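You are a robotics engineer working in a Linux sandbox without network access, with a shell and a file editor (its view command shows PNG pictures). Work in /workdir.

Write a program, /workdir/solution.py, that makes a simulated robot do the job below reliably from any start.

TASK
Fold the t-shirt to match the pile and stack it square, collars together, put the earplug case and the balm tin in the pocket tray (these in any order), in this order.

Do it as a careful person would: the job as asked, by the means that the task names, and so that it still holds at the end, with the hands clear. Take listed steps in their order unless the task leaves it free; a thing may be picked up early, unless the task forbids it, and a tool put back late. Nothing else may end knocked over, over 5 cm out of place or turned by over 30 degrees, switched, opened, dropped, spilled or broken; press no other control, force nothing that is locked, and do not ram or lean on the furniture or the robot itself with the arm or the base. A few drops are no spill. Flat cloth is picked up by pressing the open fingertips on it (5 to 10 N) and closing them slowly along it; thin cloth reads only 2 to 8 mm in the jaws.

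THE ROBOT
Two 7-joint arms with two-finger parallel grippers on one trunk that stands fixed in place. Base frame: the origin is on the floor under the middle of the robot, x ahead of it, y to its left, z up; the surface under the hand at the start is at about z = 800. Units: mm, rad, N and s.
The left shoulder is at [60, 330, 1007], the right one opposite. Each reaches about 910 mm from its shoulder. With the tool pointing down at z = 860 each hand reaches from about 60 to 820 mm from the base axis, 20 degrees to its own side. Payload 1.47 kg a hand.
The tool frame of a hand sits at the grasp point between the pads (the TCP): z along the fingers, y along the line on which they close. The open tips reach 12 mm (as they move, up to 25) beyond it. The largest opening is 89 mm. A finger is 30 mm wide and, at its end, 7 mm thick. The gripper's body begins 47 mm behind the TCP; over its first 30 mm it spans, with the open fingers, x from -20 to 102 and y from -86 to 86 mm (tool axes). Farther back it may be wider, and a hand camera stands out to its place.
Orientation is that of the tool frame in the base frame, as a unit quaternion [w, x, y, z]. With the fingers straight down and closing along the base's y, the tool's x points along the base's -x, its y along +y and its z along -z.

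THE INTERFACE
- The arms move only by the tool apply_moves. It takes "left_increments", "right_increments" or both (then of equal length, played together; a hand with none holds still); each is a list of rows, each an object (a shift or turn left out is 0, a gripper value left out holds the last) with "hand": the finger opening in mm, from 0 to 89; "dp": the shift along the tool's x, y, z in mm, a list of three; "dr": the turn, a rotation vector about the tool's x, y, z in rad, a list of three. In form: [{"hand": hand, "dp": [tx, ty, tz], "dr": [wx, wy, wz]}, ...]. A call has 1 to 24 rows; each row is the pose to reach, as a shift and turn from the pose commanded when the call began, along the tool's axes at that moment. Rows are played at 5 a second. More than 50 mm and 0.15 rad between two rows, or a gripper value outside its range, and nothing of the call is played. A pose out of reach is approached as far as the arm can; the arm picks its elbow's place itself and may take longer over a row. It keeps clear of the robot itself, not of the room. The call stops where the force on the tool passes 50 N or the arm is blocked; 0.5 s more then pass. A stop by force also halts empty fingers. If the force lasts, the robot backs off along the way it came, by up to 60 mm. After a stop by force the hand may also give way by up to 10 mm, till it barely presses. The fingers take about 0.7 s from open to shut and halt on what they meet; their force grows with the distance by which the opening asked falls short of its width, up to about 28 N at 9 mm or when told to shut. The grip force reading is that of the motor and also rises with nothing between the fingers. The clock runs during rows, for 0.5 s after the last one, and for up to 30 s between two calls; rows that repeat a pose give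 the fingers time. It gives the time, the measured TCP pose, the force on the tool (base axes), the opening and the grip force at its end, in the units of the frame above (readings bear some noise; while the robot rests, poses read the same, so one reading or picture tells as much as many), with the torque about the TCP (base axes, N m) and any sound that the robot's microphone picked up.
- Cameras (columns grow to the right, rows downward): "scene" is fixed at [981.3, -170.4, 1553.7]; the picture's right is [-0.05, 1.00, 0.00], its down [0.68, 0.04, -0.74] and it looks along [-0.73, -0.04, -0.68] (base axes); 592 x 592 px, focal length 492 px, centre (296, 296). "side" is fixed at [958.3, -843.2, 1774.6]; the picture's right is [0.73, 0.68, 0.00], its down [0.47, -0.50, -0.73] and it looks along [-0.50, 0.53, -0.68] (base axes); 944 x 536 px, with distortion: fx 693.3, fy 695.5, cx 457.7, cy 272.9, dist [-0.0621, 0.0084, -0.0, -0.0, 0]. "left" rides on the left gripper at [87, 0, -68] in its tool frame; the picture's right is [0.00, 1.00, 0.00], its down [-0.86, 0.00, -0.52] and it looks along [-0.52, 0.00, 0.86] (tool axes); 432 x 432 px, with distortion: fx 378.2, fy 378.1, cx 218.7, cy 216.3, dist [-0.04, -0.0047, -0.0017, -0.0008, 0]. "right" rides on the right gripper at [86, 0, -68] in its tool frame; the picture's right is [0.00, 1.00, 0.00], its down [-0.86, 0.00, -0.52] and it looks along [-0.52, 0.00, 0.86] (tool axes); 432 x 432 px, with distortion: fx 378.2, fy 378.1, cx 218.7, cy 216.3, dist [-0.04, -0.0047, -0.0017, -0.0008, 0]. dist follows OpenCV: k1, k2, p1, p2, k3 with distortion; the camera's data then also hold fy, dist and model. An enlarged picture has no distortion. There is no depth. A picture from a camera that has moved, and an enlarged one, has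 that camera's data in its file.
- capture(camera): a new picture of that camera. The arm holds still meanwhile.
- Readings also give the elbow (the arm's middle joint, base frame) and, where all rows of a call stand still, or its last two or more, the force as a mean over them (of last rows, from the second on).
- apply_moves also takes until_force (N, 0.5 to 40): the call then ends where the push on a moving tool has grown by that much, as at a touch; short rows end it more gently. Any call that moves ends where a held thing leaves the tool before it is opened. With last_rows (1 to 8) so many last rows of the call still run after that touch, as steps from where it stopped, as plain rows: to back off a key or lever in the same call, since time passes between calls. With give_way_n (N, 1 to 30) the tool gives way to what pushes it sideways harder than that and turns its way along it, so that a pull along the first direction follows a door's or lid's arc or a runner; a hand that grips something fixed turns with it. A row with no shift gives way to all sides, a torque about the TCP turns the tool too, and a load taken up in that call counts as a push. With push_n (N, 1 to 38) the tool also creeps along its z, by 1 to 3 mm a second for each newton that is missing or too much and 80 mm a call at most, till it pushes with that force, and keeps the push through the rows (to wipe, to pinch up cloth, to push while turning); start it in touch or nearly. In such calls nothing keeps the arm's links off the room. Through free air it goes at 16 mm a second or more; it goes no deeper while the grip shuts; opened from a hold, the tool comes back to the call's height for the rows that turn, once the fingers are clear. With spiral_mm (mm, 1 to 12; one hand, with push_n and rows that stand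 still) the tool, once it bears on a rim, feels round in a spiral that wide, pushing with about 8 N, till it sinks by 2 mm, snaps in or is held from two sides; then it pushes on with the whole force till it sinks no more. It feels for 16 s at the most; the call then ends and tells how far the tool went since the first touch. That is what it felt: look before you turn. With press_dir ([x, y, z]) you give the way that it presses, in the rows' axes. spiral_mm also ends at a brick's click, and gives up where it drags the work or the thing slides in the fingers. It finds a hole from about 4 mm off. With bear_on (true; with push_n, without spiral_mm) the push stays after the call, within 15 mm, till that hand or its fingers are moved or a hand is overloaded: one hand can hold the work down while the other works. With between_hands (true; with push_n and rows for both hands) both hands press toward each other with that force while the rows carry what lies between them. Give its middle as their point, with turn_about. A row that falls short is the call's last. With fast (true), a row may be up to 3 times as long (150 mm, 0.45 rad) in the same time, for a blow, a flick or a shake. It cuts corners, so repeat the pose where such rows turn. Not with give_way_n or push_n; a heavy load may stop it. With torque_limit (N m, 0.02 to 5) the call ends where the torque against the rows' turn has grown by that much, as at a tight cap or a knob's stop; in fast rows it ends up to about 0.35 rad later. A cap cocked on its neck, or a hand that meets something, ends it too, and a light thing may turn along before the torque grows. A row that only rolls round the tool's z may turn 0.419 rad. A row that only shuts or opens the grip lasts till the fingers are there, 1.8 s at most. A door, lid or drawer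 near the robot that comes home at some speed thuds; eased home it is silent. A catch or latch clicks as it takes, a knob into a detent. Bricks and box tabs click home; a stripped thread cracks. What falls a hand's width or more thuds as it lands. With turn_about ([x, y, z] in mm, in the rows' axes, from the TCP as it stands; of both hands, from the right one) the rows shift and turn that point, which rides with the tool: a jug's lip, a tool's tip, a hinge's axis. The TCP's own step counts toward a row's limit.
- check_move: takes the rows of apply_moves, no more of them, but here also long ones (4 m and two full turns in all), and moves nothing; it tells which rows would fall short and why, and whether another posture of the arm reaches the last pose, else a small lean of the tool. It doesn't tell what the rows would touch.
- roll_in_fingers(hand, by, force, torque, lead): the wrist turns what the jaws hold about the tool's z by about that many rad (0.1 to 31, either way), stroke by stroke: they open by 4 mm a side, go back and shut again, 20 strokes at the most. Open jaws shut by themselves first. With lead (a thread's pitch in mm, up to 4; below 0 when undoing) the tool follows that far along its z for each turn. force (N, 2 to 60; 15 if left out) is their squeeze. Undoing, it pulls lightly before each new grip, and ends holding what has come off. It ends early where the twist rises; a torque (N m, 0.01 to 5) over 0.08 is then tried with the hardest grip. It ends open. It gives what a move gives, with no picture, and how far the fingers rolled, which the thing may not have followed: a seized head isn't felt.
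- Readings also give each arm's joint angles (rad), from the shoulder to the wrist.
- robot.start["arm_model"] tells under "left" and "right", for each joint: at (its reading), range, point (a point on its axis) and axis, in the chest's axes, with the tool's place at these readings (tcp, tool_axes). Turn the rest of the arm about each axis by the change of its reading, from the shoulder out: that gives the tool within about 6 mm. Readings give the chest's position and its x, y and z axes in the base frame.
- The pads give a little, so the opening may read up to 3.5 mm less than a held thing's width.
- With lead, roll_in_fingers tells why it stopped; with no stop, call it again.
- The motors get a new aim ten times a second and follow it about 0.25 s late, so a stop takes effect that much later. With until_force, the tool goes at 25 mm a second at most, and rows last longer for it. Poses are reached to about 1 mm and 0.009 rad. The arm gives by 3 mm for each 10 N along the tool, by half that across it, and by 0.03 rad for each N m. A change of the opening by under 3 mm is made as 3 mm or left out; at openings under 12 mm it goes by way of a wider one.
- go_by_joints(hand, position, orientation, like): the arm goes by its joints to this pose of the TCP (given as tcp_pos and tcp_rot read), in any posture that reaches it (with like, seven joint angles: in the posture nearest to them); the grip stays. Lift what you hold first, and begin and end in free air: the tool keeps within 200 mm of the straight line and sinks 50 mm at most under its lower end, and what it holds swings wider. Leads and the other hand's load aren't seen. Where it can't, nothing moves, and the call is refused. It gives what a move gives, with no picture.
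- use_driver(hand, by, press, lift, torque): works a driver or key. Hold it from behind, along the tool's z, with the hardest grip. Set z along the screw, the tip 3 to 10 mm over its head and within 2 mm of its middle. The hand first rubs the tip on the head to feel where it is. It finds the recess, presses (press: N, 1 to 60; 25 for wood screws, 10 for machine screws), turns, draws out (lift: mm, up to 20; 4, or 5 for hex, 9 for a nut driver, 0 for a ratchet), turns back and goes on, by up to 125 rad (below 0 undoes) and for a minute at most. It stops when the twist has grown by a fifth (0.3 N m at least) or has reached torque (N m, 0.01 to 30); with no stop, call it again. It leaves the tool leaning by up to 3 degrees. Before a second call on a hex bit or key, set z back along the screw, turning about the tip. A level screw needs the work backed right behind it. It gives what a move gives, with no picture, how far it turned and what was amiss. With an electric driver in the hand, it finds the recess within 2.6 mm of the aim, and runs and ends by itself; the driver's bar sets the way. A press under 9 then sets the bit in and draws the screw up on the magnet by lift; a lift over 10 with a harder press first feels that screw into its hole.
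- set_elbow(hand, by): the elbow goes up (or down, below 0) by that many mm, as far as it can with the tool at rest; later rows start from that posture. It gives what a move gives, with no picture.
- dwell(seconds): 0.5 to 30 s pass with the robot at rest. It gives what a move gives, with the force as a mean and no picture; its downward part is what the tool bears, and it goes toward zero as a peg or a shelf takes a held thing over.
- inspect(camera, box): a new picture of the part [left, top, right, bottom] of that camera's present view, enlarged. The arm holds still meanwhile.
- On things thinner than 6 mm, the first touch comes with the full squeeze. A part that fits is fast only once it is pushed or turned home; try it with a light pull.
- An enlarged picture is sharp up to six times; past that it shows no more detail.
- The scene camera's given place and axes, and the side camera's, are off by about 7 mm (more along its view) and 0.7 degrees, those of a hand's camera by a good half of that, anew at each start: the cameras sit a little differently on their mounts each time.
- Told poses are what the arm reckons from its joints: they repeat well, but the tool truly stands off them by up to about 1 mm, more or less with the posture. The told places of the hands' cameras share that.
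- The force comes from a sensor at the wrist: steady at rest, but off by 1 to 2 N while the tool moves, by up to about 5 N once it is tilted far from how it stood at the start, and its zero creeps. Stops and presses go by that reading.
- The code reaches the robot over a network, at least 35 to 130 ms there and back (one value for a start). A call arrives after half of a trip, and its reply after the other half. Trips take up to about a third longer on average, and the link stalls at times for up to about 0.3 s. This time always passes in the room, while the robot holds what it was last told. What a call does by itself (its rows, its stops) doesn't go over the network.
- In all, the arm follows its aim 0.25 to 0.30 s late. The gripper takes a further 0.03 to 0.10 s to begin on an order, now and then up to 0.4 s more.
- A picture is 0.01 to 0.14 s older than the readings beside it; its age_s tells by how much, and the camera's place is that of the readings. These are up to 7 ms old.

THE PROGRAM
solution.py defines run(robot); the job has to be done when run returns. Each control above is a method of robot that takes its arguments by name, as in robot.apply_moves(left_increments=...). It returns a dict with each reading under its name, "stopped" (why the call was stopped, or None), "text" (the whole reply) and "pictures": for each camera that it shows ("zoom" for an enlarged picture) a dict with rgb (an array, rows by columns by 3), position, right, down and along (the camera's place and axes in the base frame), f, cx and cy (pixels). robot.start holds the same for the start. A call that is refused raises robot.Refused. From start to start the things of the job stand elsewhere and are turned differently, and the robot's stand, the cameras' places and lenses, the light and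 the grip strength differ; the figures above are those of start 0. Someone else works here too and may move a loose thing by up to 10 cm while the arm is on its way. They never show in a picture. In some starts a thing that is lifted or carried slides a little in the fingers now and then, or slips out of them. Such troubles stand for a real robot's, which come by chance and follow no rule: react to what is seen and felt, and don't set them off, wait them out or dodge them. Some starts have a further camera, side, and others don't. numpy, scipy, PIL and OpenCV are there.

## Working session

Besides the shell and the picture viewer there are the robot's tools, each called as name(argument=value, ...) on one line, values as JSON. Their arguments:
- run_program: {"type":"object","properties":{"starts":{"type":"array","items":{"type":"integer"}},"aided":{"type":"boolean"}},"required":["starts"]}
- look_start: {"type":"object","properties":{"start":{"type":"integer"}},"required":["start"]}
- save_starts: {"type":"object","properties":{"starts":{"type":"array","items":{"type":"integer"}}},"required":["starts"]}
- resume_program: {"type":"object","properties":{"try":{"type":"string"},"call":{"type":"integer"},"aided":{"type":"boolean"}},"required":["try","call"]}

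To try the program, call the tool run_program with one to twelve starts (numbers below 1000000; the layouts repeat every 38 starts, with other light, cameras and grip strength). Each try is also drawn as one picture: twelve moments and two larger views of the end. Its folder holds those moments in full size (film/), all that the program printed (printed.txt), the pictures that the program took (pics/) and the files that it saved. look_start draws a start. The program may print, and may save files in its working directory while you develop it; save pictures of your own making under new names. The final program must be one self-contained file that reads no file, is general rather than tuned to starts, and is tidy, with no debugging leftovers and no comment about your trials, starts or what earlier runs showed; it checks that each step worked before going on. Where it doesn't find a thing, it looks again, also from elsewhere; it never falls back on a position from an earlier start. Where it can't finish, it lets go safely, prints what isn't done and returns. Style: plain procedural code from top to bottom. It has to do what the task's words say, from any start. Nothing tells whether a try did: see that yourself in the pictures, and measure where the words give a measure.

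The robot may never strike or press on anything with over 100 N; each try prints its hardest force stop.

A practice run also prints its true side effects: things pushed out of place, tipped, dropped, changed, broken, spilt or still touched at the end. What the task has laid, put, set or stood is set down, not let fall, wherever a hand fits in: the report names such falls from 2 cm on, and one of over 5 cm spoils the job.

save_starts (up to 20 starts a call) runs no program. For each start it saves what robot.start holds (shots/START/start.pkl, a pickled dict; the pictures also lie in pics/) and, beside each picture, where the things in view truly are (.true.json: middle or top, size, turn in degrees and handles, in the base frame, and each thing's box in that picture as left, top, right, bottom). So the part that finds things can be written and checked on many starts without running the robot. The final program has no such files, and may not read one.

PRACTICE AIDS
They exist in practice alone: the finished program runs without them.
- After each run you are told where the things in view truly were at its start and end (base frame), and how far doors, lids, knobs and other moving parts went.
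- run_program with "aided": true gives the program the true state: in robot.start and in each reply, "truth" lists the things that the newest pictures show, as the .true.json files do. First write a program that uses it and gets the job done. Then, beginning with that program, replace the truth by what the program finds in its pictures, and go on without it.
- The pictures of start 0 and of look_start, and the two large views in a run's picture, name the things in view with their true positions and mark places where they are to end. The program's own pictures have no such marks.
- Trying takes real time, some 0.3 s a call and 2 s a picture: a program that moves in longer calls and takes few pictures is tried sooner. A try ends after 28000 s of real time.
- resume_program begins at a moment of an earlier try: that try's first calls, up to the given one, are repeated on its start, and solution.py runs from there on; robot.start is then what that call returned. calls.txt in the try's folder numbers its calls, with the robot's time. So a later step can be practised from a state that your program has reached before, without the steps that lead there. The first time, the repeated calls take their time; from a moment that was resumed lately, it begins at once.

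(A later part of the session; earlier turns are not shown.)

View /workdir/start0/pics/000_scene.png

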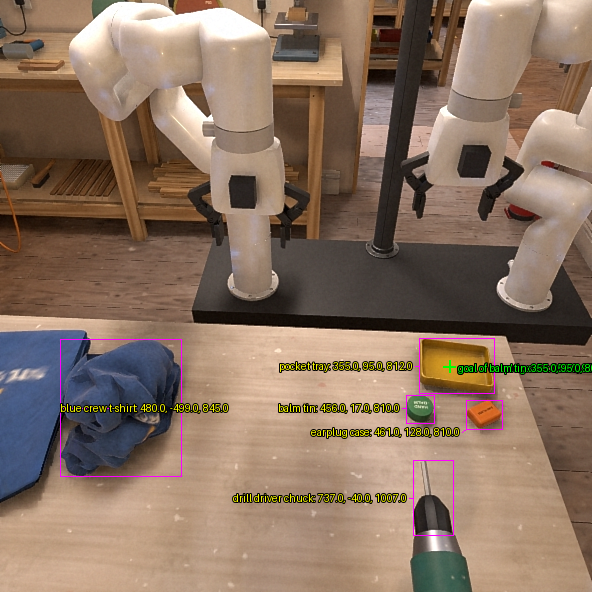

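```bash
cd /workdir; sed -n 115,192p my/e4.py; for k in 38 42 46 47 52 62; do echo "--- $k"; sed -n '/===== jp/,$p' runs/011_start$k/log.txt | cut -c1-220 | head -24; done
```

```text
    spine = E[0] + ((spine - E[0]) @ n) * n
    N = neck_points(cloth, spine, th)
    sides = [np.nanmedian(rim(cloth, spine + 30 * way(th), th + s, np.arange(-15, 15, 2.0), 100, 320)) for s in (90, -90)]
    log('folded', E, 'neck', N.tolist(), 'sides', sides)
    off = N[:, 0].mean() if abs(N[0, 0] - N[1, 0] - 160) < 25 else np.nan_to_num((sides[0] - sides[1]) / 2)
    return spine + off * n, th, N[:, 1].mean()

def side_fold(spine, th, chest, P):
    stage('jp')
    s1, s2 = 25, float(np.clip(min(LENGTH - chest - 12, chest - 36 - 20), 240, 300))
    o = spine + 143 * way(th + 90)
    S_ = {'left': s1, 'right': s2} if P['arr'] == 1 else {'left': s2, 'right': s1}
    yaws = pinch(P['open'], **{h: (o + S_[h] * way(th), TABLE + 6, th) for h in HANDS})
    far = np.clip((T(0, 0)[0] - 207) / 150, 0, 1)
    th3, end = (-15, T(60 - 10 * far, -70 + 55 * far)) if P['arr'] == 1 else (P['th3'], T(30, -370))
    def pair(o, t, z, tilt=0):
        return {h: (at(o + S_[h] * way(t), z), trail(t + 90, tilt * (0.3 if h == 'right' and P['arr'] == 1 else 1)) @ tool(yaws[h] + t - th)) for h in HANDS}
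    r = way(th3 - 90)
    w = [pair(o - 100 * way(th + 90), th, 980), pair(o - 150 * way(th + 90), (th + th3) / 2, 1200), pair(end + 110 * r, th3, 1305)]
    carry(**{h: [x[h] for x in w] for h in HANDS}); photo('scene')
    w = [pair(end + 125 * r, th3, 1265), pair(end + 189 * r, th3, 1185), pair(end + (286 + P['over']) * r, th3, 1090)]
    carry(25, **{h: [x[h] for x in w] for h in HANDS}); photo('scene')
    w = [pair(end + 190 * r, th3, 1010, 10), pair(end + 60 * r, th3, 890, 30), pair(end + 5 * r, th3, 846, 35)]
    carry(35, **{h: [x[h] for x in w] for h in HANDS})
    let_go('left', 'right')
    move(left=[(S['left'][0] + [0, 0, 80], None), ([380, 300, 1120], tool(-30, 15), 89)], right=[(S['right'][0] + [-30, -40, 80], None), (at(T(150, -300), 1200), tool(0, 30), 89)])
    return end + 143 * r + 180 * way(th3), th3

def measure_packet(c, th, z, height=520):
    cams = [look_down(c + [-60, 0], height)]
    rgb, cloth = plan_view(cams, z)
    L = edge(cloth, c, th + 90, (-120, 130), 60, 260); R = edge(cloth, c, th - 90, (-130, 120), 60, 260); H = edge(cloth, c, th + 180, (-110, 110), 80, 280)
    th = wrap((wrap(L[1] - 90 - th) + wrap(R[1] + 90 - th) + wrap(H[1] - 180 - th)) / 3 + th)
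    spine = (meet(L, H) + meet(R, H)) / 2; width = (L[0] - R[0]) @ way(th + 90)
    N = neck_points(cloth, spine, th)
    log('packet', L, R, H, 'width %.0f' % width, 'neck', N.tolist())
    return spine, th, width, N[:, 1].mean()

def stack(c, th, P):
    stage('drag')
    S['expect'] = ('pile', T(251, -685), 0)
    pile, pth, pw, pl = measure_packet(T(251, -685), 0, TABLE + 36)
    S['expect'] = ('packet', c, th)
    spine, th, w, l = measure_packet(c, th, TABLE + 10); shirt()
    s = 165
    a = spine + s * way(th) + (w / 2 - 18) * way(th - 90); b = pile + s * way(pth) + (w / 2 - 18) * way(pth - 90)
    if P['grip'] == 1: yaw = pinch(70, right=(a + 4 * way(th - 90), TABLE + 10, th))['right']
    else: yaw = pinch(50, right=(a, TABLE + 14, th + 90))['right']
    z = TABLE + P['lift'] + 24; side = way(th - 90)
    m = a + 120 * way((th - 90 + heading(b - a)) / 2); y1 = yaw + (pth - th) / 2; y2 = yaw + pth - th
    carry(30, right=[(at(m, z), tool(y1)), (at((m + b) / 2, z), tool(y2))]); photo('scene')
    carry(30, right=[(at(b + 50 * way(pth + 90), z), tool(y2)), (at(b, TABLE + 40 + 40), tool(y2))])
    let_go('right')
    move(right=(S['right'][0] + [0, 0, 100], None))
    look_down(pile + 120 * way(pth), 520); shirt(); photo('scene')
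    move(right=(at(pile + [0, 330], 1000), tool(-80, 80))); photo('right')

VAR = {40: dict(B=1, open=60, arr=1, over=0, grip=1, lift=70), 50: dict(B=2, open=45, arr=2, th3=60, over=0, grip=2, lift=70),
       38: dict(B=3, open=60, arr=1, over=15, grip=2, lift=110), 59: dict(B=1, open=45, arr=2, th3=80, over=15, grip=1, lift=110),
       39: dict(B=2, open=60, arr=1, over=0, grip=1, lift=110), 42: dict(B=3, open=45, arr=1, over=0, grip=2, lift=70),
       52: dict(B=2, open=60, arr=2, th3=60, over=0, grip=1, lift=70), 46: dict(B=1, open=60, arr=1, over=15, grip=2, lift=70),
       62: dict(B=2, open=45, arr=1, over=15, grip=1, lift=70), 47: dict(B=1, open=60, arr=2, th3=80, over=0, grip=2, lift=110)}
def run(robot):
    begin(robot); k = start_no(); P = VAR[k]; log(k, P)
    S['origin'] = np.array(DRILL[k % 38]) - [480., 0]
    try:
        side = get_cuffs(P)
        chord, th = lay_by_cuffs(side)
        hem, th, width = measure_flat(chord, th)
        spine, th = cross_fold(hem, th, width, P)
        spine, th, chest = measure_folded(spine, th)
        c, th = side_fold(spine, th, chest, P)
        stack(c, th, P)
    except (Trouble, robot.Refused) as e:
        log('TROUBLE', e); photo('scene'); photo('left'); photo('right')
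    except Exception:
        import traceback; log(traceback.format_exc())
    raise SystemExit
--- 38
[1061 86.8] ===== jp
[1061 86.8] pinch left [ 291. -164.] 806.0 ridge 11 yaw 11 pitch 0
[1061 86.8] pinch right [ 502. -122.] 806.0 ridge 11 yaw 11 pitch 0
[1077 91.1]     l[ 290. -163.  850.] F[ 0.  0. -0.] g60.0 r[ 501. -122.  847.] F[ 0. -0.  0.] g60.0 
[1088 92.1]     l[ 289. -164.  828.] F[-0.  0.  1.] g60.0 r[ 502. -122.  827.] F[-0. -1.  4.] g60.0 
[1088 92.1] missing {'left': np.float64(7.0), 'right': np.float64(4.5)}
[1100 92.9]     l[ 289. -164.  826.] F[-0.  0.  3.] g60.0 r[ 502. -122.  826.] F[-1. -1.  5.] g60.5 
[1100 92.9] missing {'left': np.float64(4.9), 'right': np.float64(2.8)}
[1129 94.9]     l[ 290. -164.  830.] F[1. 0. 5.] g7.7 r[ 502. -122.  830.] F[ 0. -0.  6.] g7.7 
[1154 96.4]     l[ 302. -227.  927.] F[1. 0. 0.] g6.7 r[ 517. -201.  948.] F[-0. -0. -1.] g7.2  left hand out of reach, approached as far as the arm can: row 4 (row 4: the arm would meet the other arm; short by 28.0 mm a
[1240 102.0]     l[ 264. -371. 1106.] F[ 0.  0. -1.] g6.7 r[ 472. -426. 1106.] F[ 0. -0. -0.] g7.2 
[1253 103.0]     l[ 260. -389. 1089.] F[ 1. -0. -1.] g6.7 r[ 468. -444. 1091.] F[ 0.  0. -0.] g7.2 
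[1311 106.3]     l[ 335. -103.  846.] F[-0.  0.  1.] g6.5 r[ 544. -159.  846.] F[ 0. -1.  0.] g7.2 
[1332 108.2]     l[346. -64. 926.] F[0. 0. 0.] g44.4 r[ 546. -146.  938.] F[ 1. -0.  0.] g45.1 
[1337 112.0]     l[ 381.  300. 1119.] F[ 0. -0. -0.] g88.8 r[ 407. -339. 1200.] F[ 1.  1. -0.] g88.8 
[1337 112.0] ===== drag
[1342 115.0]     l[ 380.  299. 1119.] F[ 0. -0. -0.] g88.8 r[ 420. -696. 1218.] F[ 2.  0. -0.] g88.8 
[1343 115.0] packet (array([ 503., -601.]), np.float64(98.08287399226802), np.float64(1.0)) (array([ 503., -875.]), np.float64(-85.74944478196215), np.float64(1.0)) (array([ 333., -732.]), np.float64(184.10348626782178),
[1348 118.5]     l[ 380.  299. 1119.] F[ 0. -0. -0.] g88.8 r[ 352. -282. 1217.] F[ 1.  1. -1.] g88.8 
[1349 118.5] packet (array([ 487., -116.]), np.float64(75.16202308315489), np.float64(0.967741935483871)) (array([ 389., -375.]), np.float64(-101.6871694160086), np.float64(0.7741935483870968)) (array([ 282., -220.]), np
[1349 118.5] truth {'centre': [450.0, -260.0, 816.0], 'own_corners': [[524.0, -209.0, 806.0], [506.0, -271.0, 801.0], [511.0, -373.0, 801.0], [506.0, -282.0, 823.0]], 'neck': [621.0, -332.0, 803.0], 'lies_open': 0.28, 't
[1349 118.5] pinch right [ 415. -366.] 814.0 ridge 76 yaw 76 pitch 0
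[1363 122.4]     l[ 380.  299. 1119.] F[ 0. -0. -0.] g88.8 r[ 415. -366.  859.] F[ 0. -0.  0.] g49.9 
[1374 123.4]     l[ 380.  299. 1119.] F[ 0. -0. -0.] g88.8 r[ 415. -366.  837.] F[-0.  0.  1.] g49.9 
--- 42
[1129 89.9] ===== jp
[1129 89.9] pinch left [ 355. -153.] 806.0 ridge 9 yaw 9 pitch 0
[1129 89.9] pinch right [ 568. -121.] 806.0 ridge 9 yaw 9 pitch 0
[1138 95.4]     l[ 345. -147.  935.] F[0. 0. 0.] g44.6 r[ 569. -133.  972.] F[0. 0. 0.] g44.6  left hand out of reach, approached as far as the arm can: row 12 (row 12: the arm would meet the other arm; short by 4.0 mm a
[1160 99.1]     l[ 355. -153.  830.] F[0. 0. 3.] g45.4 r[ 568. -121.  829.] F[-0. -0.  2.] g44.6 
[1160 99.1] missing {'left': np.float64(5.1), 'right': np.float64(6.0)}
[1171 99.9]     l[ 356. -154.  829.] F[0. 0. 5.] g45.4 r[ 569. -121.  829.] F[-1. -1.  5.] g45.4 
[1171 99.9] missing {'left': np.float64(3.2), 'right': np.float64(3.1999999999999993)}
[1213 101.9]     l[ 356. -154.  831.] F[ 2. -0.  6.] g6.8 r[ 569. -120.  830.] F[-0. -0.  6.] g5.0 
[1242 103.8]     l[ 363. -204.  907.] F[ 0. -0.  0.] g6.8 r[ 577. -180.  918.] F[-0. -0. -1.] g5.0  left hand out of reach, approached as far as the arm can: row 3 (row 3: the arm would meet the other arm; short by 14.0 
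[1327 110.0]     l[ 320. -324. 1123.] F[-0.  0. -0.] g6.5 r[ 525. -380. 1122.] F[ 0. -0. -1.] g5.0 
[1340 111.0]     l[ 312. -355. 1092.] F[0. 0. 0.] g6.5 r[ 518. -411. 1091.] F[ 0.  0. -0.] g5.0 
[1396 115.0]     l[385. -85. 846.] F[ 0. -0.  1.] g6.1 r[ 590. -142.  846.] F[-0. -0.  0.] g5.0 
[1413 117.0]     l[394. -47. 926.] F[0. 0. 0.] g45.4 r[ 594. -129.  938.] F[-0. -0.  0.] g45.4 
[1418 120.9]     l[ 382.  299. 1120.] F[0. 0. 0.] g88.9 r[ 456. -340. 1200.] F[-0.  0.  0.] g88.6 
[1418 120.9] ===== drag
[1420 123.1]     l[ 382.  299. 1120.] F[ 0. -0.  0.] g88.9 r[ 467. -699. 1218.] F[0. 0. 0.] g88.6 
[1422 123.1] packet (array([ 553., -623.]), np.float64(87.1855314559714), np.float64(1.0)) (array([ 545., -893.]), np.float64(-96.62564966515681), np.float64(0.9354838709677419)) (array([ 365., -729.]), np.float64(173.64
[1425 125.8]     l[ 382.  299. 1120.] F[0. 0. 0.] g88.9 r[ 397. -264. 1216.] F[0. 0. 0.] g88.6 
[1426 125.8] packet (array([500., -98.]), np.float64(77.52724336220072), np.float64(0.7096774193548387)) (array([ 446., -368.]), np.float64(-107.93774235937086), np.float64(0.7419354838709677)) (array([ 338., -207.]), np
[1426 125.8] truth {'centre': [489.0, -242.0, 816.0], 'own_corners': [[563.0, -196.0, 805.0], [550.0, -247.0, 801.0], [553.0, -341.0, 801.0], [523.0, -278.0, 823.0]], 'neck': [673.0, -311.0, 802.0], 'lies_open': 0.28, 't
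[1426 125.8] pinch right [ 472. -353.] 814.0 ridge 76 yaw 76 pitch 0
[1434 129.1]     l[ 382.  299. 1120.] F[-0.  0.  0.] g88.9 r[ 472. -353.  858.] F[0. 0. 0.] g50.4 
[1445 130.0]     l[ 382.  299. 1120.] F[ 0. -0.  0.] g88.9 r[ 472. -353.  837.] F[0. 0. 1.] g50.4 
--- 46
[1163 104.2] ===== jp
[1163 104.2] pinch left [ 383. -314.] 806.0 ridge 10 yaw 10 pitch 18
[1163 104.2] pinch right [ 609. -276.] 806.0 ridge 10 yaw 10 pitch 0
[1175 109.4]     l[ 377. -315.  854.] F[-0. -0. -0.] g60.0 r[ 609. -276.  850.] F[ 0. -0. -0.] g60.0 
[1195 111.2]     l[ 376. -316.  831.] F[-0. -0.  2.] g60.0 r[ 609. -276.  827.] F[-1.  0.  1.] g60.0 
[1195 111.2] missing {'left': np.float64(5.8), 'right': np.float64(6.5)}
[1207 112.1]     l[ 376. -316.  830.] F[ 0. -1.  3.] g60.0 r[ 610. -276.  826.] F[-2. -0.  4.] g60.0 
[1207 112.1] missing {'left': np.float64(4.7), 'right': np.float64(3.7)}
[1237 114.2]     l[ 375. -316.  832.] F[0. 1. 5.] g6.8 r[ 610. -276.  830.] F[1. 0. 6.] g7.1 
[1311 119.1]     l[ 403. -318. 1305.] F[ 0. -0.  1.] g4.8 r[ 624. -378. 1305.] F[-0. -0. -1.] g7.1 
[1348 122.1]     l[ 386. -382. 1201.] F[ 0. -0.  1.] g4.8 r[ 604. -453. 1185.] F[-0.  0. -1.] g7.1  left hand out of reach, approached as far as the arm can: row 7 (row 7: the arm would meet the other arm; short by 20.0 
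[1410 127.0]     l[ 430. -217.  846.] F[ 0. -1.  2.] g4.8 r[ 650. -277.  846.] F[-1.  0. -0.] g7.1 
[1426 129.7]     l[ 440. -179.  925.] F[ 0. -1.  2.] g44.9 r[ 654. -265.  937.] F[-0.  0. -0.] g45.2 
[1432 133.4]     l[ 379.  300. 1118.] F[-0. -0.  0.] g88.7 r[ 506. -491. 1201.] F[-0. -0. -1.] g88.4 
[1432 133.4] ===== drag
[1435 136.4]     l[ 380.  300. 1118.] F[ 0. -0.  0.] g88.7 r[ 510. -833. 1218.] F[-0.  0. -0.] g88.4 
[1437 136.4] packet (array([ 595., -776.]), np.float64(93.45050403067444), np.float64(0.9354838709677419)) (array([  599., -1052.]), np.float64(-89.80574319598972), np.float64(0.967741935483871)) (array([ 392., -886.]), 
[1443 140.4]     l[ 380.  300. 1118.] F[ 0. -0.  0.] g88.7 r[ 445. -385. 1217.] F[-0. -0. -0.] g88.4 
[1444 140.4] packet (array([ 580., -235.]), np.float64(74.85860908918066), np.float64(1.0)) (array([ 541., -506.]), np.float64(-94.35563849294908), np.float64(0.5806451612903226)) (array([ 381., -339.]), np.float64(171.4
[1444 140.4] truth {'centre': [528.0, -364.0, 819.0], 'own_corners': [[652.0, -349.0, 807.0], [594.0, -422.0, 801.0], [570.0, -389.0, 801.0], [597.0, -397.0, 802.0]], 'neck': [687.0, -435.0, 809.0], 'lies_open': 0.26, 't
[1444 140.4] pinch right [ 524. -484.] 814.0 ridge 81 yaw -99 pitch 0
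[1450 145.1]     l[ 380.  300. 1118.] F[ 0. -0.  0.] g88.7 r[ 524. -485.  860.] F[-0. -0. -0.] g50.3 
[1461 146.2]     l[ 380.  300. 1118.] F[ 0. -0.  0.] g88.7 r[ 523. -485.  838.] F[-0.  0.  0.] g50.3 
[1461 146.2] missing {'right': np.float64(7.7)}
--- 47
[1042 93.7] ===== jp
[1042 93.7] pinch left [ 585. -115.] 806.0 ridge 33 yaw 33 pitch 0
[1042 93.7] pinch right [ 399. -237.] 806.0 ridge 33 yaw 33 pitch 0
[1047 98.0]     l[ 585. -116.  851.] F[ 0. -0. -0.] g60.0 r[ 398. -237.  849.] F[-0.  0.  0.] g59.7 
[1064 99.7]     l[ 585. -117.  827.] F[ 0. -0.  2.] g60.0 r[ 398. -237.  827.] F[0. 0. 1.] g59.7 
[1064 99.7] missing {'left': np.float64(5.6), 'right': np.float64(7.4)}
[1074 100.5]     l[ 585. -117.  826.] F[-0. -0.  3.] g60.0 r[ 398. -237.  826.] F[-0. -0.  4.] g59.7 
[1074 100.5] missing {'left': np.float64(4.800000000000001), 'right': np.float64(4.5)}
[1115 102.7]     l[ 586. -118.  830.] F[0. 0. 6.] g7.2 r[ 400. -236.  830.] F[-0.  1.  7.] g6.8 
[1188 106.3]     l[ 539. -186. 1304.] F[-0. -0. -1.] g6.8 r[ 499. -405. 1305.] F[ 0.  0. -1.] g6.1 
[1263 110.4]     l[ 712. -217. 1089.] F[ 0. -0. -1.] g6.8 r[ 671. -435. 1090.] F[ 0.  0. -0.] g6.1 
[1306 113.6]     l[ 437. -166.  847.] F[ 1. -0. -0.] g6.8 r[ 395. -386.  846.] F[ 0. -0. -0.] g5.7 
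[1324 115.4]     l[ 395. -160.  925.] F[ 0. -0. -0.] g44.8 r[ 356. -379.  927.] F[-0. -2.  0.] g44.8 
[1329 119.7]     l[ 381.  300. 1118.] F[-0. -0. -0.] g88.9 r[ 506. -340. 1200.] F[-0. -1. -1.] g88.9 
[1329 119.7] ===== drag
[1332 122.1]     l[ 381.  300. 1118.] F[-0. -0. -0.] g88.9 r[ 515. -702. 1219.] F[-0. -0.  1.] g88.9 
[1333 122.1] packet (array([ 603., -609.]), np.float64(91.65464858149556), np.float64(1.0)) (array([ 603., -883.]), np.float64(-93.0163282717652), np.float64(1.0)) (array([ 424., -725.]), np.float64(177.2612157225249), n
[1337 125.6]     l[ 381.  300. 1118.] F[-0. -0. -0.] g88.9 r[ 459. -265. 1217.] F[ 0. -1. -0.] g88.9 
[1338 125.6] packet (array([ 413., -242.]), np.float64(169.6991271903859), np.float64(0.9354838709677419)) (array([ 660., -326.]), np.float64(-13.318823430265343), np.float64(0.6129032258064516)) (array([ 514., -430.]), 
[1338 125.6] truth {'centre': [545.0, -263.0, 817.0], 'own_corners': [[540.0, -161.0, 817.0], [624.0, -174.0, 802.0], [545.0, -240.0, 801.0], [581.0, -235.0, 834.0]], 'neck': [599.0, -131.0, 801.0], 'lies_open': 0.25, 't
[1338 125.6] pinch right [ 648. -289.] 814.0 ridge 169 yaw -11 pitch 0
[1353 129.1]     l[ 381.  300. 1118.] F[ 0. -0. -0.] g88.9 r[ 648. -288.  860.] F[ 0. -0. -0.] g50.2 
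[1367 130.1]     l[ 381.  300. 1118.] F[ 0.  0. -0.] g88.9 r[ 648. -288.  839.] F[-0. -0.  2.] g50.2 
[1367 130.1] missing {'right': np.float64(6.1)}
--- 52
[1099 89.9] ===== jp
[1099 89.9] pinch left [498. -36.] 806.0 ridge 40 yaw 40 pitch 0
[1099 89.9] pinch right [ 325. -181.] 806.0 ridge 40 yaw 40 pitch 0
[1113 94.2]     l[498. -36. 850.] F[-0. -0.  0.] g60.1 r[ 324. -182.  850.] F[ 0. -0. -0.] g60.1 
[1126 95.2]     l[497. -36. 829.] F[-0. -0.  0.] g60.1 r[ 324. -182.  829.] F[ 0. -0.  0.] g60.1 
[1126 95.2] missing {'left': np.float64(7.8), 'right': np.float64(7.3)}
[1149 96.8]     l[498. -37. 825.] F[-1.  0.  3.] g60.1 r[ 325. -182.  827.] F[0. 0. 3.] g60.1 
[1149 96.8] missing {'left': np.float64(5.300000000000001), 'right': np.float64(5.1)}
[1187 98.8]     l[498. -38. 830.] F[ 0. -1.  6.] g7.0 r[ 325. -181.  830.] F[-0.  2.  8.] g7.4 
[1243 102.5]     l[ 505. -197. 1306.] F[-0. -1. -0.] g6.2 r[ 394. -395. 1306.] F[ 0. -0. -1.] g7.0 
[1302 106.7]     l[ 658. -286. 1092.] F[ 0. -1. -0.] g6.2 r[ 546. -483. 1090.] F[ 0.  0. -0.] g7.0 
[1370 111.6]     l[ 432. -155.  862.] F[ 0. -1.  0.] g6.2 r[ 331. -358.  874.] F[-0. -1. -0.] g7.0  right hand out of reach, approached as far as the arm can: row 13 (row 13: joint 4 at its end (1 is at the shoulder); sh
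[1390 114.2]     l[ 399. -136.  942.] F[ 0. -0.  1.] g45.2 r[ 300. -339.  955.] F[ 0. -1.  0.] g45.2 
[1395 117.8]     l[ 380.  300. 1118.] F[ 0. -0.  0.] g88.9 r[ 408. -289. 1198.] F[0. 0. 0.] g88.9 
[1395 117.8] ===== drag
[1399 120.8]     l[ 380.  299. 1118.] F[-0. -0.  0.] g88.9 r[ 421. -647. 1217.] F[-0. -1.  0.] g88.9 
[1401 120.8] packet (array([ 503., -568.]), np.float64(80.77101410916447), np.float64(1.0)) (array([ 495., -843.]), np.float64(-102.9114757296112), np.float64(0.9354838709677419)) (array([ 332., -675.]), np.float64(167.4
[1406 124.3]     l[ 380.  299. 1119.] F[ 0. -0.  0.] g88.9 r[ 403. -281. 1216.] F[ 0. -0. -0.] g88.9 
[1407 124.3] packet (array([ 379., -230.]), np.float64(150.30641406811543), np.float64(0.8709677419354839)) (array([ 607., -381.]), np.float64(-31.04741220526933), np.float64(0.7096774193548387)) (array([ 409., -434.]), 
[1407 124.3] truth {'centre': [506.0, -288.0, 817.0], 'own_corners': [[517.0, -209.0, 821.0], [557.0, -225.0, 815.0], [517.0, -231.0, 801.0], [558.0, -268.0, 828.0]], 'neck': [618.0, -168.0, 802.0], 'lies_open': 0.27, 't
[1407 124.3] pinch right [ 603. -354.] 810.0 ridge 61 yaw 61 pitch 0
[1414 127.4]     l[ 380.  300. 1119.] F[-0. -0.  1.] g88.9 r[ 604. -354.  849.] F[0. 0. 0.] g69.8 
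[1425 128.5]     l[ 381.  300. 1119.] F[ 0. -0.  0.] g88.9 r[ 604. -354.  828.] F[0. 0. 4.] g70.6 
[1425 128.5] missing {'right': np.float64(4.5)}
--- 62
[1024 97.7] ===== jp
[1024 97.7] pinch left [ 376. -249.] 806.0 ridge 9 yaw 9 pitch 0
[1024 97.7] pinch right [ 594. -215.] 806.0 ridge 9 yaw 9 pitch 0
[1038 102.7]     l[ 375. -249.  850.] F[ 0.  0. -0.] g45.2 r[ 594. -215.  852.] F[0. 0. 0.] g45.2 
[1048 103.9]     l[ 376. -249.  829.] F[ 0. -0.  2.] g45.2 r[ 594. -216.  831.] F[0. 0. 0.] g45.2 
[1048 103.9] missing {'left': np.float64(6.1), 'right': np.float64(7.6)}
[1060 104.7]     l[ 376. -249.  829.] F[ 0. -0.  3.] g45.2 r[ 594. -216.  829.] F[0. 0. 2.] g45.2 
[1060 104.7] missing {'left': np.float64(4.9), 'right': np.float64(5.9)}
[1070 105.5]     l[ 376. -249.  828.] F[-0. -0.  5.] g45.2 r[ 594. -215.  828.] F[-1. -0.  5.] g45.2 
[1070 105.5] missing {'left': np.float64(3.0), 'right': np.float64(3.0999999999999996)}
[1111 107.5]     l[ 376. -251.  830.] F[0. 0. 8.] g6.5 r[ 596. -216.  830.] F[ 1. -2.  7.] g6.1 
[1171 111.2]     l[ 356. -287. 1303.] F[ 1.  1. -2.] g5.1 r[ 568. -343. 1306.] F[-0.  0. -1.] g4.8 
[1228 115.3]     l[ 307. -470. 1090.] F[ 0.  1. -1.] g4.8 r[ 519. -527. 1091.] F[ 0.  0. -0.] g4.8 
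[1306 119.4]     l[ 384. -185.  845.] F[ 0.  0. -0.] g4.8 r[ 597. -241.  848.] F[-0. -0. -0.] g4.8 
[1322 121.2]     l[ 394. -146.  926.] F[ 0.  0. -1.] g44.9 r[ 599. -229.  938.] F[ 0. -0. -1.] g44.9 
[1326 124.6]     l[ 381.  299. 1120.] F[ 0.  0. -0.] g88.7 r[ 457. -439. 1200.] F[ 1. -0. -1.] g88.7 
[1326 124.6] ===== drag
[1330 127.7]     l[ 381.  300. 1120.] F[ 0.  0. -0.] g88.7 r[ 471. -794. 1219.] F[0. 0. 0.] g88.7 
[1331 127.7] packet (array([ 553., -732.]), np.float64(95.13451414918046), np.float64(1.0)) (array([  553., -1002.]), np.float64(-88.26225301119449), np.float64(1.0)) (array([ 377., -843.]), np.float64(180.96151721622005
[1334 131.2]     l[ 381.  300. 1120.] F[ 0.  0. -0.] g88.7 r[ 397. -354. 1217.] F[ 0.  0. -0.] g88.7 
[1336 131.2] packet (array([ 529., -218.]), np.float64(76.76821459113029), np.float64(1.0)) (array([ 492., -471.]), np.float64(-107.00503164654644), np.float64(0.7741935483870968)) (array([ 333., -299.]), np.float64(165.
[1336 131.2] truth {'centre': [481.0, -341.0, 818.0], 'own_corners': [[581.0, -337.0, 815.0], [543.0, -327.0, 811.0], [540.0, -399.0, 802.0], [542.0, -416.0, 808.0]], 'neck': [670.0, -404.0, 802.0], 'lies_open': 0.28, 't
[1336 131.2] pinch right [ 464. -448.] 810.0 ridge -15 yaw -15 pitch 0
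[1342 133.8]     l[ 381.  300. 1120.] F[ 0.  0. -0.] g88.7 r[ 464. -448.  851.] F[0. 0. 0.] g70.0 
```

```bash
cd /workdir; cat my/pv.py my/mm.py; ls runs/011_start*/p1[2-5]*
```

```text
# pv.py out cols scale  run:glob[,glob] ...   plan view mosaics in table frame
import sys,glob,pickle,os
exec(open('/workdir/my/core.py').read()); exec(open('/workdir/my/dev.py').read())
from PIL import Image
out,cols,sc=sys.argv[1],int(sys.argv[2]),float(sys.argv[3]); u0,u1,v0,v1,z=map(float,sys.argv[4].split(',')); ims=[]
for a in sys.argv[5:]:
    run,pats=a.split(':'); fs=[f for p in pats.split(',') for f in sorted(glob.glob(f'/workdir/runs/{run}/{p}.pkl'))]
    o=np.array(DRILL[int(run.split('start')[1])%38])-[480.,0]; res=2/sc
    X,Y=np.meshgrid(np.arange(u1,u0,-res)+o[0],np.arange(v1,v0,-res)+o[1],indexing='ij'); G=np.dstack([X,Y])
    im=np.zeros(X.shape+(3,),np.uint8); best=np.full(X.shape,np.inf)
    for f in fs:
        c=pickle.load(open(f,'rb')); uv=project(c,np.dstack([G,np.full_like(X,z)])).astype(np.float32)
        off=np.linalg.norm(G-c['position'][:2],axis=-1)+1000*(cv2.remap(unhidden(c),uv,None,cv2.INTER_NEAREST)==0); use=off<best
        im[use]=cv2.remap(c['rgb'],uv,None,cv2.INTER_CUBIC)[use]; best[use]=off[use]
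    im=np.clip(255*(im/max(np.percentile(im,97),1))**0.85,0,255).astype(np.uint8)
    for u in range(0,int(u1),100):
        for v in range(int(np.ceil(v0/100))*100,int(v1),100): cv2.circle(im,(int((v1-v)/res),int((u1-u)/res)),1,(255,0,0),-1)
    cv2.putText(im,run.replace('_start',' ')+' '+pats[:18],(3,13),0,0.45,(255,255,0),1); ims.append(im)
while len(ims)%cols: ims.append(ims[0]*0)
Image.fromarray(np.vstack([np.hstack(ims[i:i+cols]) for i in range(0,len(ims),cols)])).save(out)
import sys, numpy as np, cv2, pickle, os
from PIL import Image
out=sys.argv[1]; cols=int(sys.argv[2]); H=int(sys.argv[3]); ims=[]
for f in sys.argv[4:]:
    im=pickle.load(open(f,'rb'))['rgb'] if f.endswith('pkl') else np.array(Image.open(f).convert('RGB'))
    s=H/im.shape[0]
    im=cv2.resize(im,None,fx=s,fy=s,interpolation=cv2.INTER_AREA if s<1 else cv2.INTER_CUBIC).copy()
    cv2.putText(im,os.path.basename(f)[:-4],(3,14),0,0.5,(255,255,0),1); ims.append(im)
rows=[np.hstack(ims[i:i+cols]) for i in range(0,len(ims),cols)]
W=max(r.shape[1] for r in rows)
Image.fromarray(np.vstack([np.pad(r,((0,0),(0,W-r.shape[1]),(0,0))) for r in rows])).save(out)
runs/011_start38/p12_jp_scene.pkl
runs/011_start38/p13_jp_scene.pkl
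runs/011_start38/p14_drag_right.pkl
runs/011_start38/p15_drag_right.pkl
runs/011_start39/p12_lay2_scene.pkl
runs/011_start39/p13_lay2_left.pkl
runs/011_start39/p14_lay2_right.pkl
runs/011_start42/p12_jp_scene.pkl
runs/011_start42/p13_jp_scene.pkl
runs/011_start42/p14_drag_right.pkl
runs/011_start42/p15_drag_right.pkl
runs/011_start46/p12_jp_scene.pkl
runs/011_start46/p13_jp_scene.pkl
runs/011_start46/p14_drag_right.pkl
runs/011_start46/p15_drag_right.pkl
runs/011_start47/p12_jp_scene.pkl
runs/011_start47/p13_jp_scene.pkl
runs/011_start47/p14_drag_right.pkl
runs/011_start47/p15_drag_right.pkl
runs/011_start50/p12_jp_scene.pkl
runs/011_start50/p13_jp_left.pkl
runs/011_start50/p14_jp_right.pkl
runs/011_start52/p12_jp_scene.pkl
runs/011_start52/p13_jp_scene.pkl
runs/011_start52/p14_drag_right.pkl
runs/011_start52/p15_drag_right.pkl
runs/011_start62/p12_jp_scene.pkl
runs/011_start62/p13_jp_scene.pkl
runs/011_start62/p14_drag_right.pkl
runs/011_start62/p15_drag_right.pkl
```

```bash
cd /workdir; python3 my/mm.py my/v.png 3 500 runs/011_start{38,42,46,47,52,62}/p15_drag_right.pkl; python3 my/mm.py my/v2.png 4 400 runs/011_start{38,42,47,62}/p1[23]_jp_scene.pkl
```

```text
(no output)
```

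View /workdir/my/v.png

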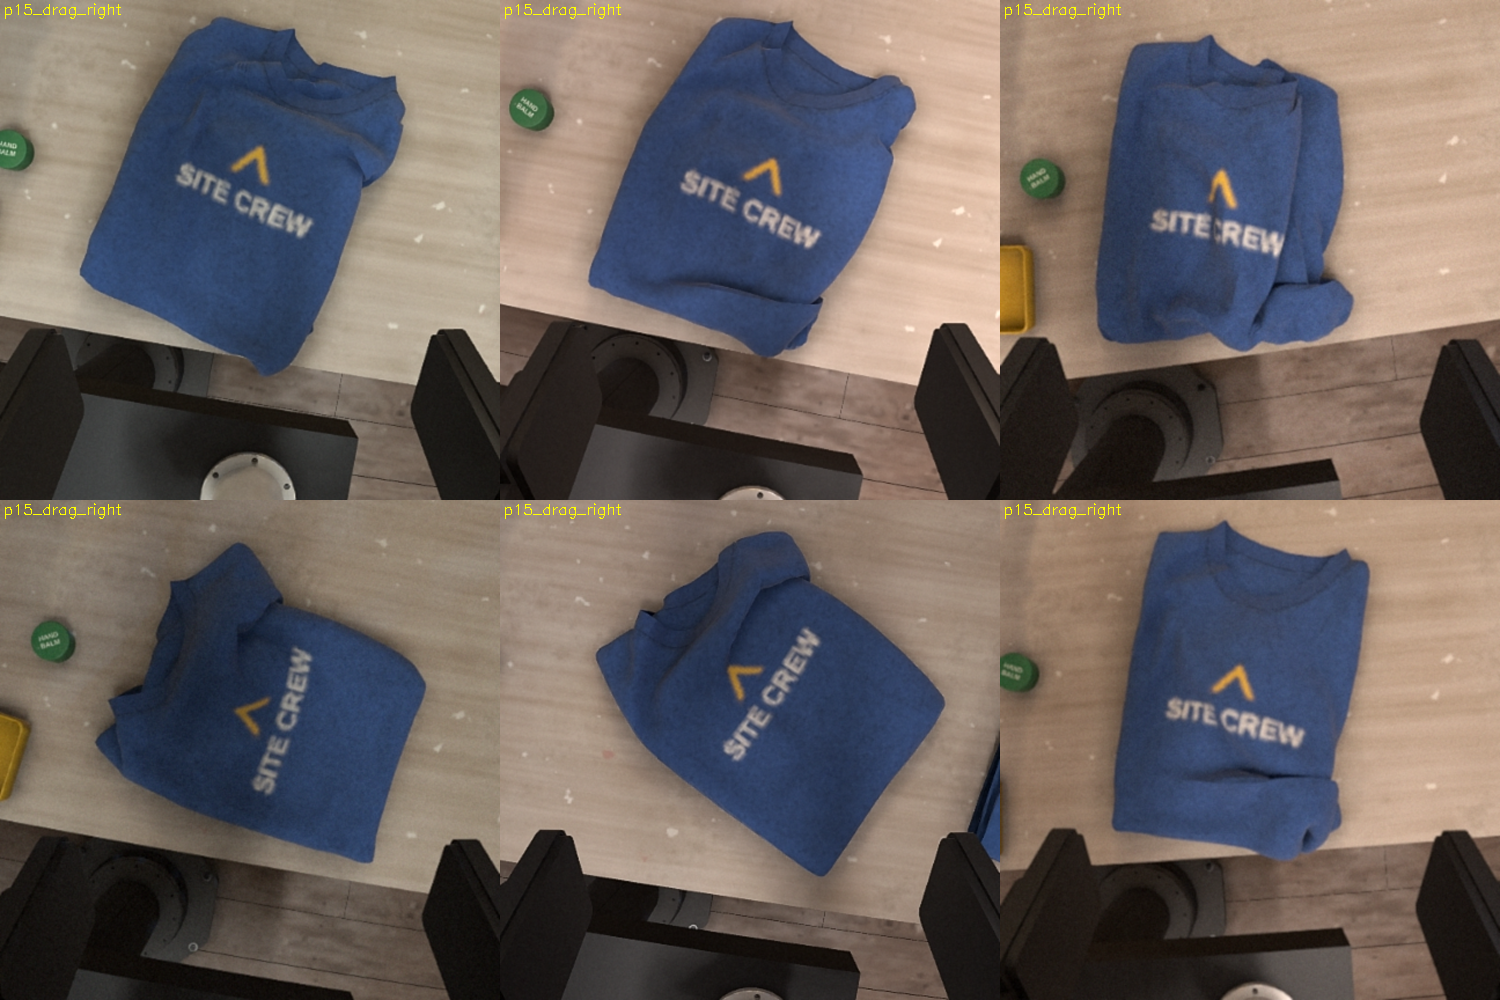

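View /workdir/my/v2.png

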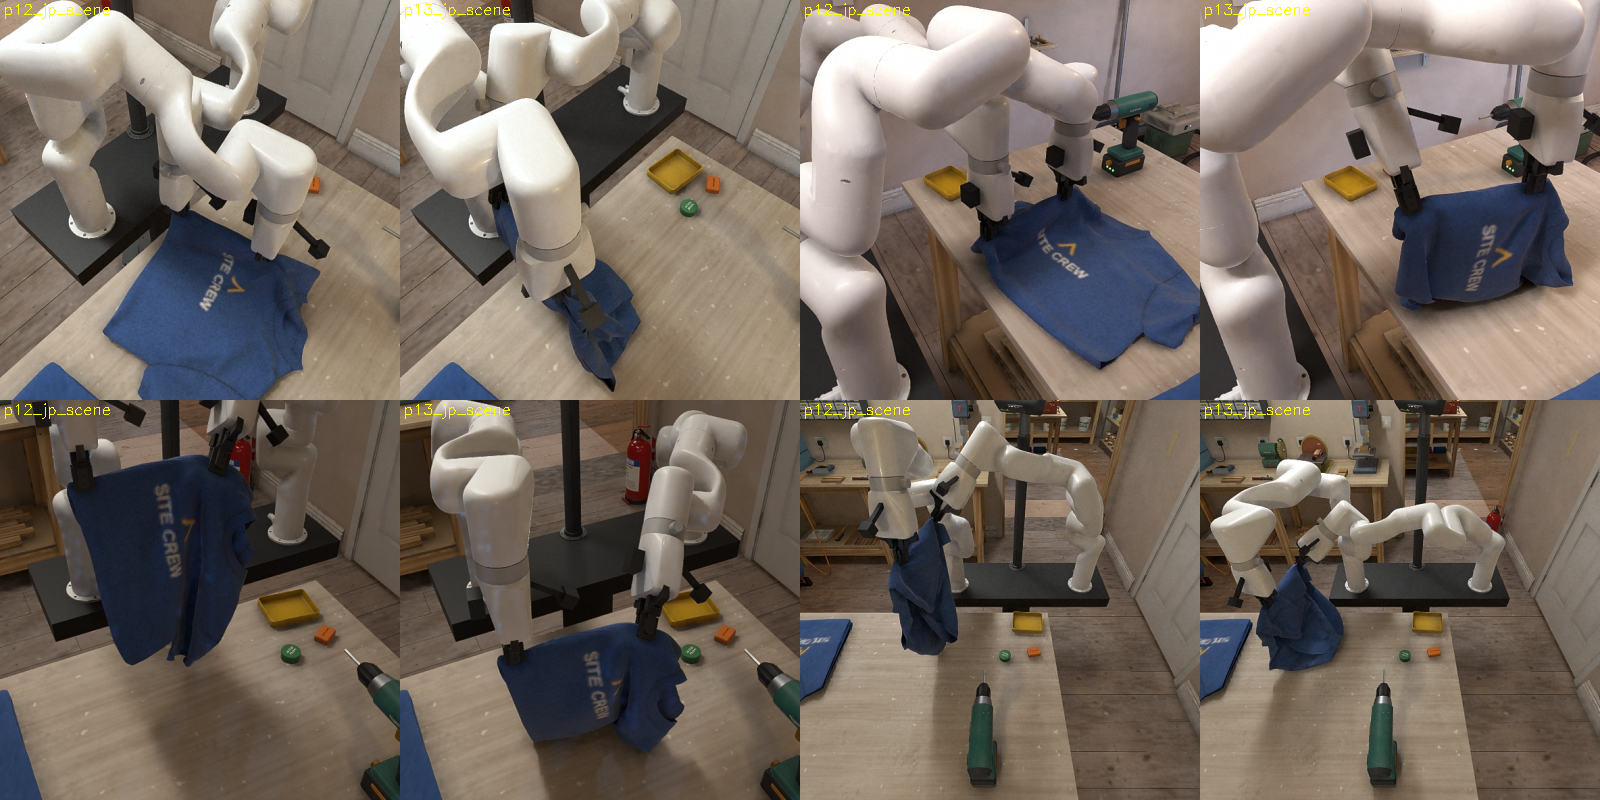

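```bash
cd /workdir; sed -n '/===== home/,/===== puttin/p' runs/016_start103/log.txt | cut -c1-260 | head -40; grep -h "SLABS\|^\[[0-9 .]*\] home" runs/016_start103/log.txt | cut -c1-200; cat my/mock.py | head -90; cat my/stubs.py
```

```text
[1830 232.3] ===== home
[1832 233.9]     l[ 380.  301. 1120.] F[1. 0. 0.] g88.8 r[ 389. -288. 1257.] F[ 0. -0. -0.] g88.8 
[1832 233.9] shove len 260 slant -16 turn -4.4 across 54 room 100
[1841 238.5]     l[ 380.  301. 1120.] F[ 0. -0.  0.] g88.8 r[472. -99. 822.] F[-0.  0.  0.] g88.8 
[1843 239.8]     l[ 380.  300. 1120.] F[ 0. -0.  0.] g88.8 r[ 476. -116.  822.] F[ 0.  0. -0.] g88.8 
[1918 242.8]     l[ 380.  301. 1120.] F[1. 0. 0.] g88.8 r[ 476. -369.  830.] F[-0.  8. 11.] g91.3 
[1941 244.4]     l[ 380.  300. 1120.] F[ 1. -0.  0.] g88.8 r[ 466. -357.  958.] F[ 0. -0. -1.] g88.8 
[1944 246.6]     l[ 380.  300. 1120.] F[0. 0. 0.] g88.8 r[ 378. -527. 1172.] F[ 0. -0. -1.] g88.8 
[1948 248.5] SLABS [(array([ 244., -486.]), 1.0), (array([ 232., -546.]), 3.0)]
[1948 248.5] shove err [3. 8.] -6.5 home off [  4. 131.] -4.8 vs truth [-2. -3.]
[1948 248.5] shove len 107 slant -6 turn 4.8 across -15 room 100
[1962 253.0]     l[ 380.  301. 1120.] F[ 0. -0.  0.] g88.8 r[ 424. -358.  835.] F[-1.  1.  2.] g89.2 stopped in row 4 (right hand): the force on the tool passed its limit at 50 N (the readings are from after the stop); the commanded pose is now the measured on
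[1962 253.0] TROUBLE stopped in row 4 (right hand): the force on the tool passed its limit at 50 N (the readings are from after the stop); the commanded pose is now the measured one
[1974 256.9]     l[ 380.  301. 1120.] F[0. 0. 0.] g88.8 r[ 399. -519. 1151.] F[ 0. -0. -0.] g88.8 
[1974 256.9] ===== puttin
[74 39.1] SLABS [(array([ 232., -684.]), 4.0), (array([ 227., -683.]), 7.0)]
[75 39.1] home [ 227. -681.] 7.0 goal [ 250. -300.] 15 margin 5
[197 50.5] SLABS [(array([ 245., -345.]), 5.0), (array([ 241., -344.]), 7.0)]
[571 77.8] SLABS [(array([ 248., -304.]), 11.0), (array([ 244., -299.]), 14.0)]
[784 104.5] SLABS [(array([ 248., -304.]), 11.0), (array([ 244., -299.]), 14.0)]
[1589 200.2] SLABS [(array([ 244., -300.]), 14.0)]
[1830 232.3] SLABS [(array([ 244., -300.]), 14.0)]
[1948 248.5] SLABS [(array([ 244., -486.]), 1.0), (array([ 232., -546.]), 3.0)]
import warnings; warnings.simplefilter('ignore')
import sys, os, pickle, numpy as np, cv2, shutil
from scipy.spatial.transform import Rotation
src=open(sys.argv[1]).read()
F={}; exec(open('/workdir/my/arm.py').read(),F)
X=np.array([75,75,72,56,40,53,46,45,51,27,73,52,37,20,16,-23,30.])
def one(k):
    G={}; d=f'/tmp/mock/m_start{k}'; shutil.rmtree(d,ignore_errors=True); os.makedirs(d); os.chdir(d); exec(src,G)
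    st=pickle.load(open(f'/workdir/shots/{k%38}/start.pkl','rb')); S=G['S']; way=G['way']; F['load_arms'](st)
    o=np.array(G['DRILL'][k%38])-[480.,0]
    ik=F['ik']
    class R:
        class Refused(Exception): pass
        def __init__(s):
            s.start=st; s.t=0; s.pose={}; s.gap={'left':89,'right':89}; s.q={}; s.worst={}; s.floor=806
            for h in ('left','right'):
                q=st[h+'_tcp_rot']; s.pose[h]=(np.array(st[h+'_tcp_pos']),Rotation.from_quat([*q[1:],q[0]]).as_matrix()); s.q[h]=np.array(st[h+'_joint angles'])
        def reply(s,stop=None):
            r={'time':s.t,'stopped':stop,'text':''}
            for h,(p,Rm) in s.pose.items():
                q=Rotation.from_matrix(Rm).as_quat(); low=(p+Rm[:,2]*G['tip'](s.gap[h]))[2]-15*abs(Rm[2,0])
                floor=848 if G['D'].get('tag','')[:4] in ('tuck','regr') or (h=='left' and G['D'].get('tag')=='lay2') else 806
                r.update({h+'_tcp_pos':p.tolist(),h+'_tcp_rot':[q[3],*q[:3]],h+'_force':[0,0,max(0,floor-low)*3],h+'_finger_gap':max(s.gap[h],4),h+'_grip_force':0,h+'_joint angles':s.q[h].tolist()})
            return r
        def warn(s,key,v,msg):
            key=(G['D'].get('tag'),key)
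            if key not in s.worst or v>s.worst[key][0]: s.worst[key]=(v,msg)
        def check(s):
            fr={h:F['frames'](h,s.q[h]) for h in s.q}; H={}
            for h,(p,Rm) in s.pose.items():
                x=G['stretch'](h,p,Rm)
                if x>640: s.warn('reach '+h,x,'%.0f at %s'%(x,p.round()))
                er=np.linalg.norm(fr[h]['T']-p)
                if er>9: s.warn('err '+h,er,'%.0f at %s'%(er,p.round()))
                lim=F['S']['arm'][h]['limits']; m=np.minimum(s.q[h]-lim[:,0],lim[:,1]-s.q[h])
                if m.min()<0.05: s.warn('limit '+h,-m.min(),'j%d %.2f at %s'%(m.argmin()+1,s.q[h][m.argmin()],p.round()))
                w=45+s.gap[h]/2; loc=[[a,b,c] for a in (-20,20) for b in (-w,0,w) for c in (-47,-77,-110)]+[[a,b,c] for a in (50,102) for b in (-25,25) for c in (-55,-85,-115)]+[[a,b,c] for a in (-45,45) for b in (-45,45) for c in (-160,-210,-260)]+[[0,0,0],[0,0,20]]
                P=p+np.array(loc)@Rm.T; H[h]=P
                u=P[:,0]-o[0]; v=P[:,1]-o[1]; rad=np.where(u<480,4,35)
                dd=np.hypot(np.hypot(v,P[:,2]-1007)-rad,np.maximum(430-u,0)); dd=np.minimum(dd,np.sqrt(np.maximum(545-u,0)**2+np.maximum(abs(v)-38,0)**2+np.maximum(P[:,2]-1000,0)**2))
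                if dd.min()<40: s.warn('drill '+h,-dd.min(),'%.0f at %s'%(dd.min(),p.round()))
                if P[:-2,2].min()<830: s.warn('table '+h,-P[:-2,2].min(),'%.0f at %s'%(P[:-2,2].min(),p.round()))
                C,r=F['caps'](fr[h],X); low=(C[3:7,:,2].min(1)-r[3:7]).min()
                if low<860: s.warn('link low '+h,-low,'%.0f at %s'%(low,p.round()))
                own=F['clear'](fr[h],fr[h],X)[6:,:2].min()
                if own<25: s.warn('own base '+h,-own,'%.0f at %s'%(own,p.round()))
            D=F['clear'](fr['left'],fr['right'],X); i,j=np.unravel_index(D.argmin(),D.shape)
            if D.min()<35: s.warn('arms',-D.min(),'%.0f %s-%s at %s %s q %s'%(D.min(),F['NAMES'][i],F['NAMES'][j],s.pose['left'][0].round(),s.pose['right'][0].round(),s.q['right'].round(1).tolist()))
            hh=np.linalg.norm(H['left'][:,None]-H['right'][None],axis=-1).min()
            if hh<50: s.warn('hands',-hh,'%.0f at %s %s'%(hh,s.pose['left'][0].round(),s.pose['right'][0].round()))
        def apply_moves(s,**kw):
            base=dict(s.pose); n=0; stop=None
            for i in range(max(len(v) for k,v in kw.items() if k.endswith('increments'))):
                for h in ('left','right'):
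                    if h+'_increments' not in kw: continue
                    rows=kw[h+'_increments']; assert len(rows)<=24; r=rows[i]; p0,R0=base[h]
                    p=p0+R0@r['dp']; Rm=R0@Rotation.from_rotvec(r['dr']).as_matrix()
                    assert np.linalg.norm(p-s.pose[h][0])<=50 and G['angle_between'](Rm,s.pose[h][1])<=0.15
                    s.pose[h]=(p,Rm); s.gap[h]=r.get('hand',s.gap[h]); assert 0<=s.gap[h]<=89
                    s.q[h]=ik(h,s.q[h],p,Rm,4)
                s.t+=0.2; s.check()
                if 'until_force' in kw and G['D']['tag'][:3]!='put' and np.linalg.norm(s.pose['left'][0]-s.pose['right'][0])>(708 if G['D']['tag']=='spread' else 414): stop='touch'; break
            s.t+=0.6; return s.reply(stop)
        def go_by_joints(s,hand,position,orientation,like=None):
            s.pose[hand]=(np.array(position),Rotation.from_quat([*orientation[1:],orientation[0]]).as_matrix()); s.q[hand]=ik(hand,np.array(like),*s.pose[hand],20); s.t+=3; s.check(); return s.reply()
        def dwell(s,seconds): s.t+=seconds; return s.reply()
        def capture(s,camera):
            cam=dict(st['pictures'][camera]); T={'name':'blue crew t-shirt','centre':[o[0]+200,o[1]-450,845],'neck':[0,0,0],'lies_open':0,'top_z':943}
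            m=s.pose['right'][0]; T['own_corners']=[(m+[3,87,-385]).tolist()]*4
            if G['D'].get('tag')=='layB': T['own_corners']=[[m[0]+60,m[1],802]]*4
            if camera in s.pose:
                p,Rm=s.pose[camera]; cam.update(position=p+Rm@[87,0,-68],right=Rm@[0,1,0],down=Rm@[-.857,0,-.515],along=Rm@[-.515,0,.857])
                cam['rgb']=np.full((432,432,3),(170,140,110),np.uint8)
            return {'pictures':{camera:cam},'truth':[T],'stopped':None,'text':''}
    r=R()
    exec(open('/workdir/my/stubs.py').read(),G)
    try: G['run'](r)
    except SystemExit: pass
    L=open('log.txt').read()
    print(k,G['DRILL'][k%38],'t=%.0f'%r.t,L[L.index('home'):].split('\n')[0] if 'home' in L else '',*[f'\n   {a} {b[1]}' for a,b in r.worst.items()], L[L.index('Traceback'):] if 'Traceback' in L else '', L[L.index('TROUBLE'):][:100] if 'TROUBLE' in L else '',flush=True)
for k in sys.argv[2:]: one(int(k))
_n = [0]
_rng = np.random.default_rng(start_no())
_o = np.array(DRILL[start_no() % 38]) - [480., 0]
_home = (_o + [251 + _rng.uniform(-25, 25), -685 + _rng.uniform(-25, 25)], _rng.uniform(-14, 14))
_things = {'tray': (_o + [_rng.uniform(73, 123), _rng.uniform(100, 160)], -90 + _rng.uniform(-15, 15)), 'tin': (_o + [_rng.uniform(200, 254), _rng.uniform(17, 82)], 0.), 'case': (_o + [_rng.uniform(187, 253), _rng.uniform(115, 180)], -90 + _rng.uniform(-25, 25))}
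def true_pile(): return None
def find(name, cam): return _things[name]
def table_corner(cam, tray): return _o + [0, 252]
_sd = set_down
def set_down(xy, R, floor):
    _sd(xy, R, floor); _things[D['tag'][3:]] = (xy, 0.); return True
_gap = gap
def gap(h): return {'puttin': 46, 'putcase': 42.9}.get(D['tag'], _gap(h))
def emblem(cams, z, near, radius=0):
    g = work_place(_home)
    if D['tag'] == 'survey': return _home
    if D['tag'] == 'fetch': return near - [0, 50], g[1] - 5
    if D['tag'] == 'place': return g
    return None
def plan_view(cams, z):
    c = np.zeros(GRID.shape[:2], np.int8)
    if D['tag'] == 'heap': c[np.linalg.norm(GRID - _o - [170, -140], axis=-1) < 100] = 1
    return None, c
def hanging_corner(cam): return np.zeros(2)
def measure_flat(pile, chord):
    look_down(on(chord, -130, 0), 640, pile[1])
    return on(chord, -174, 205), on(chord, -174, -180), pile[1], 205
```

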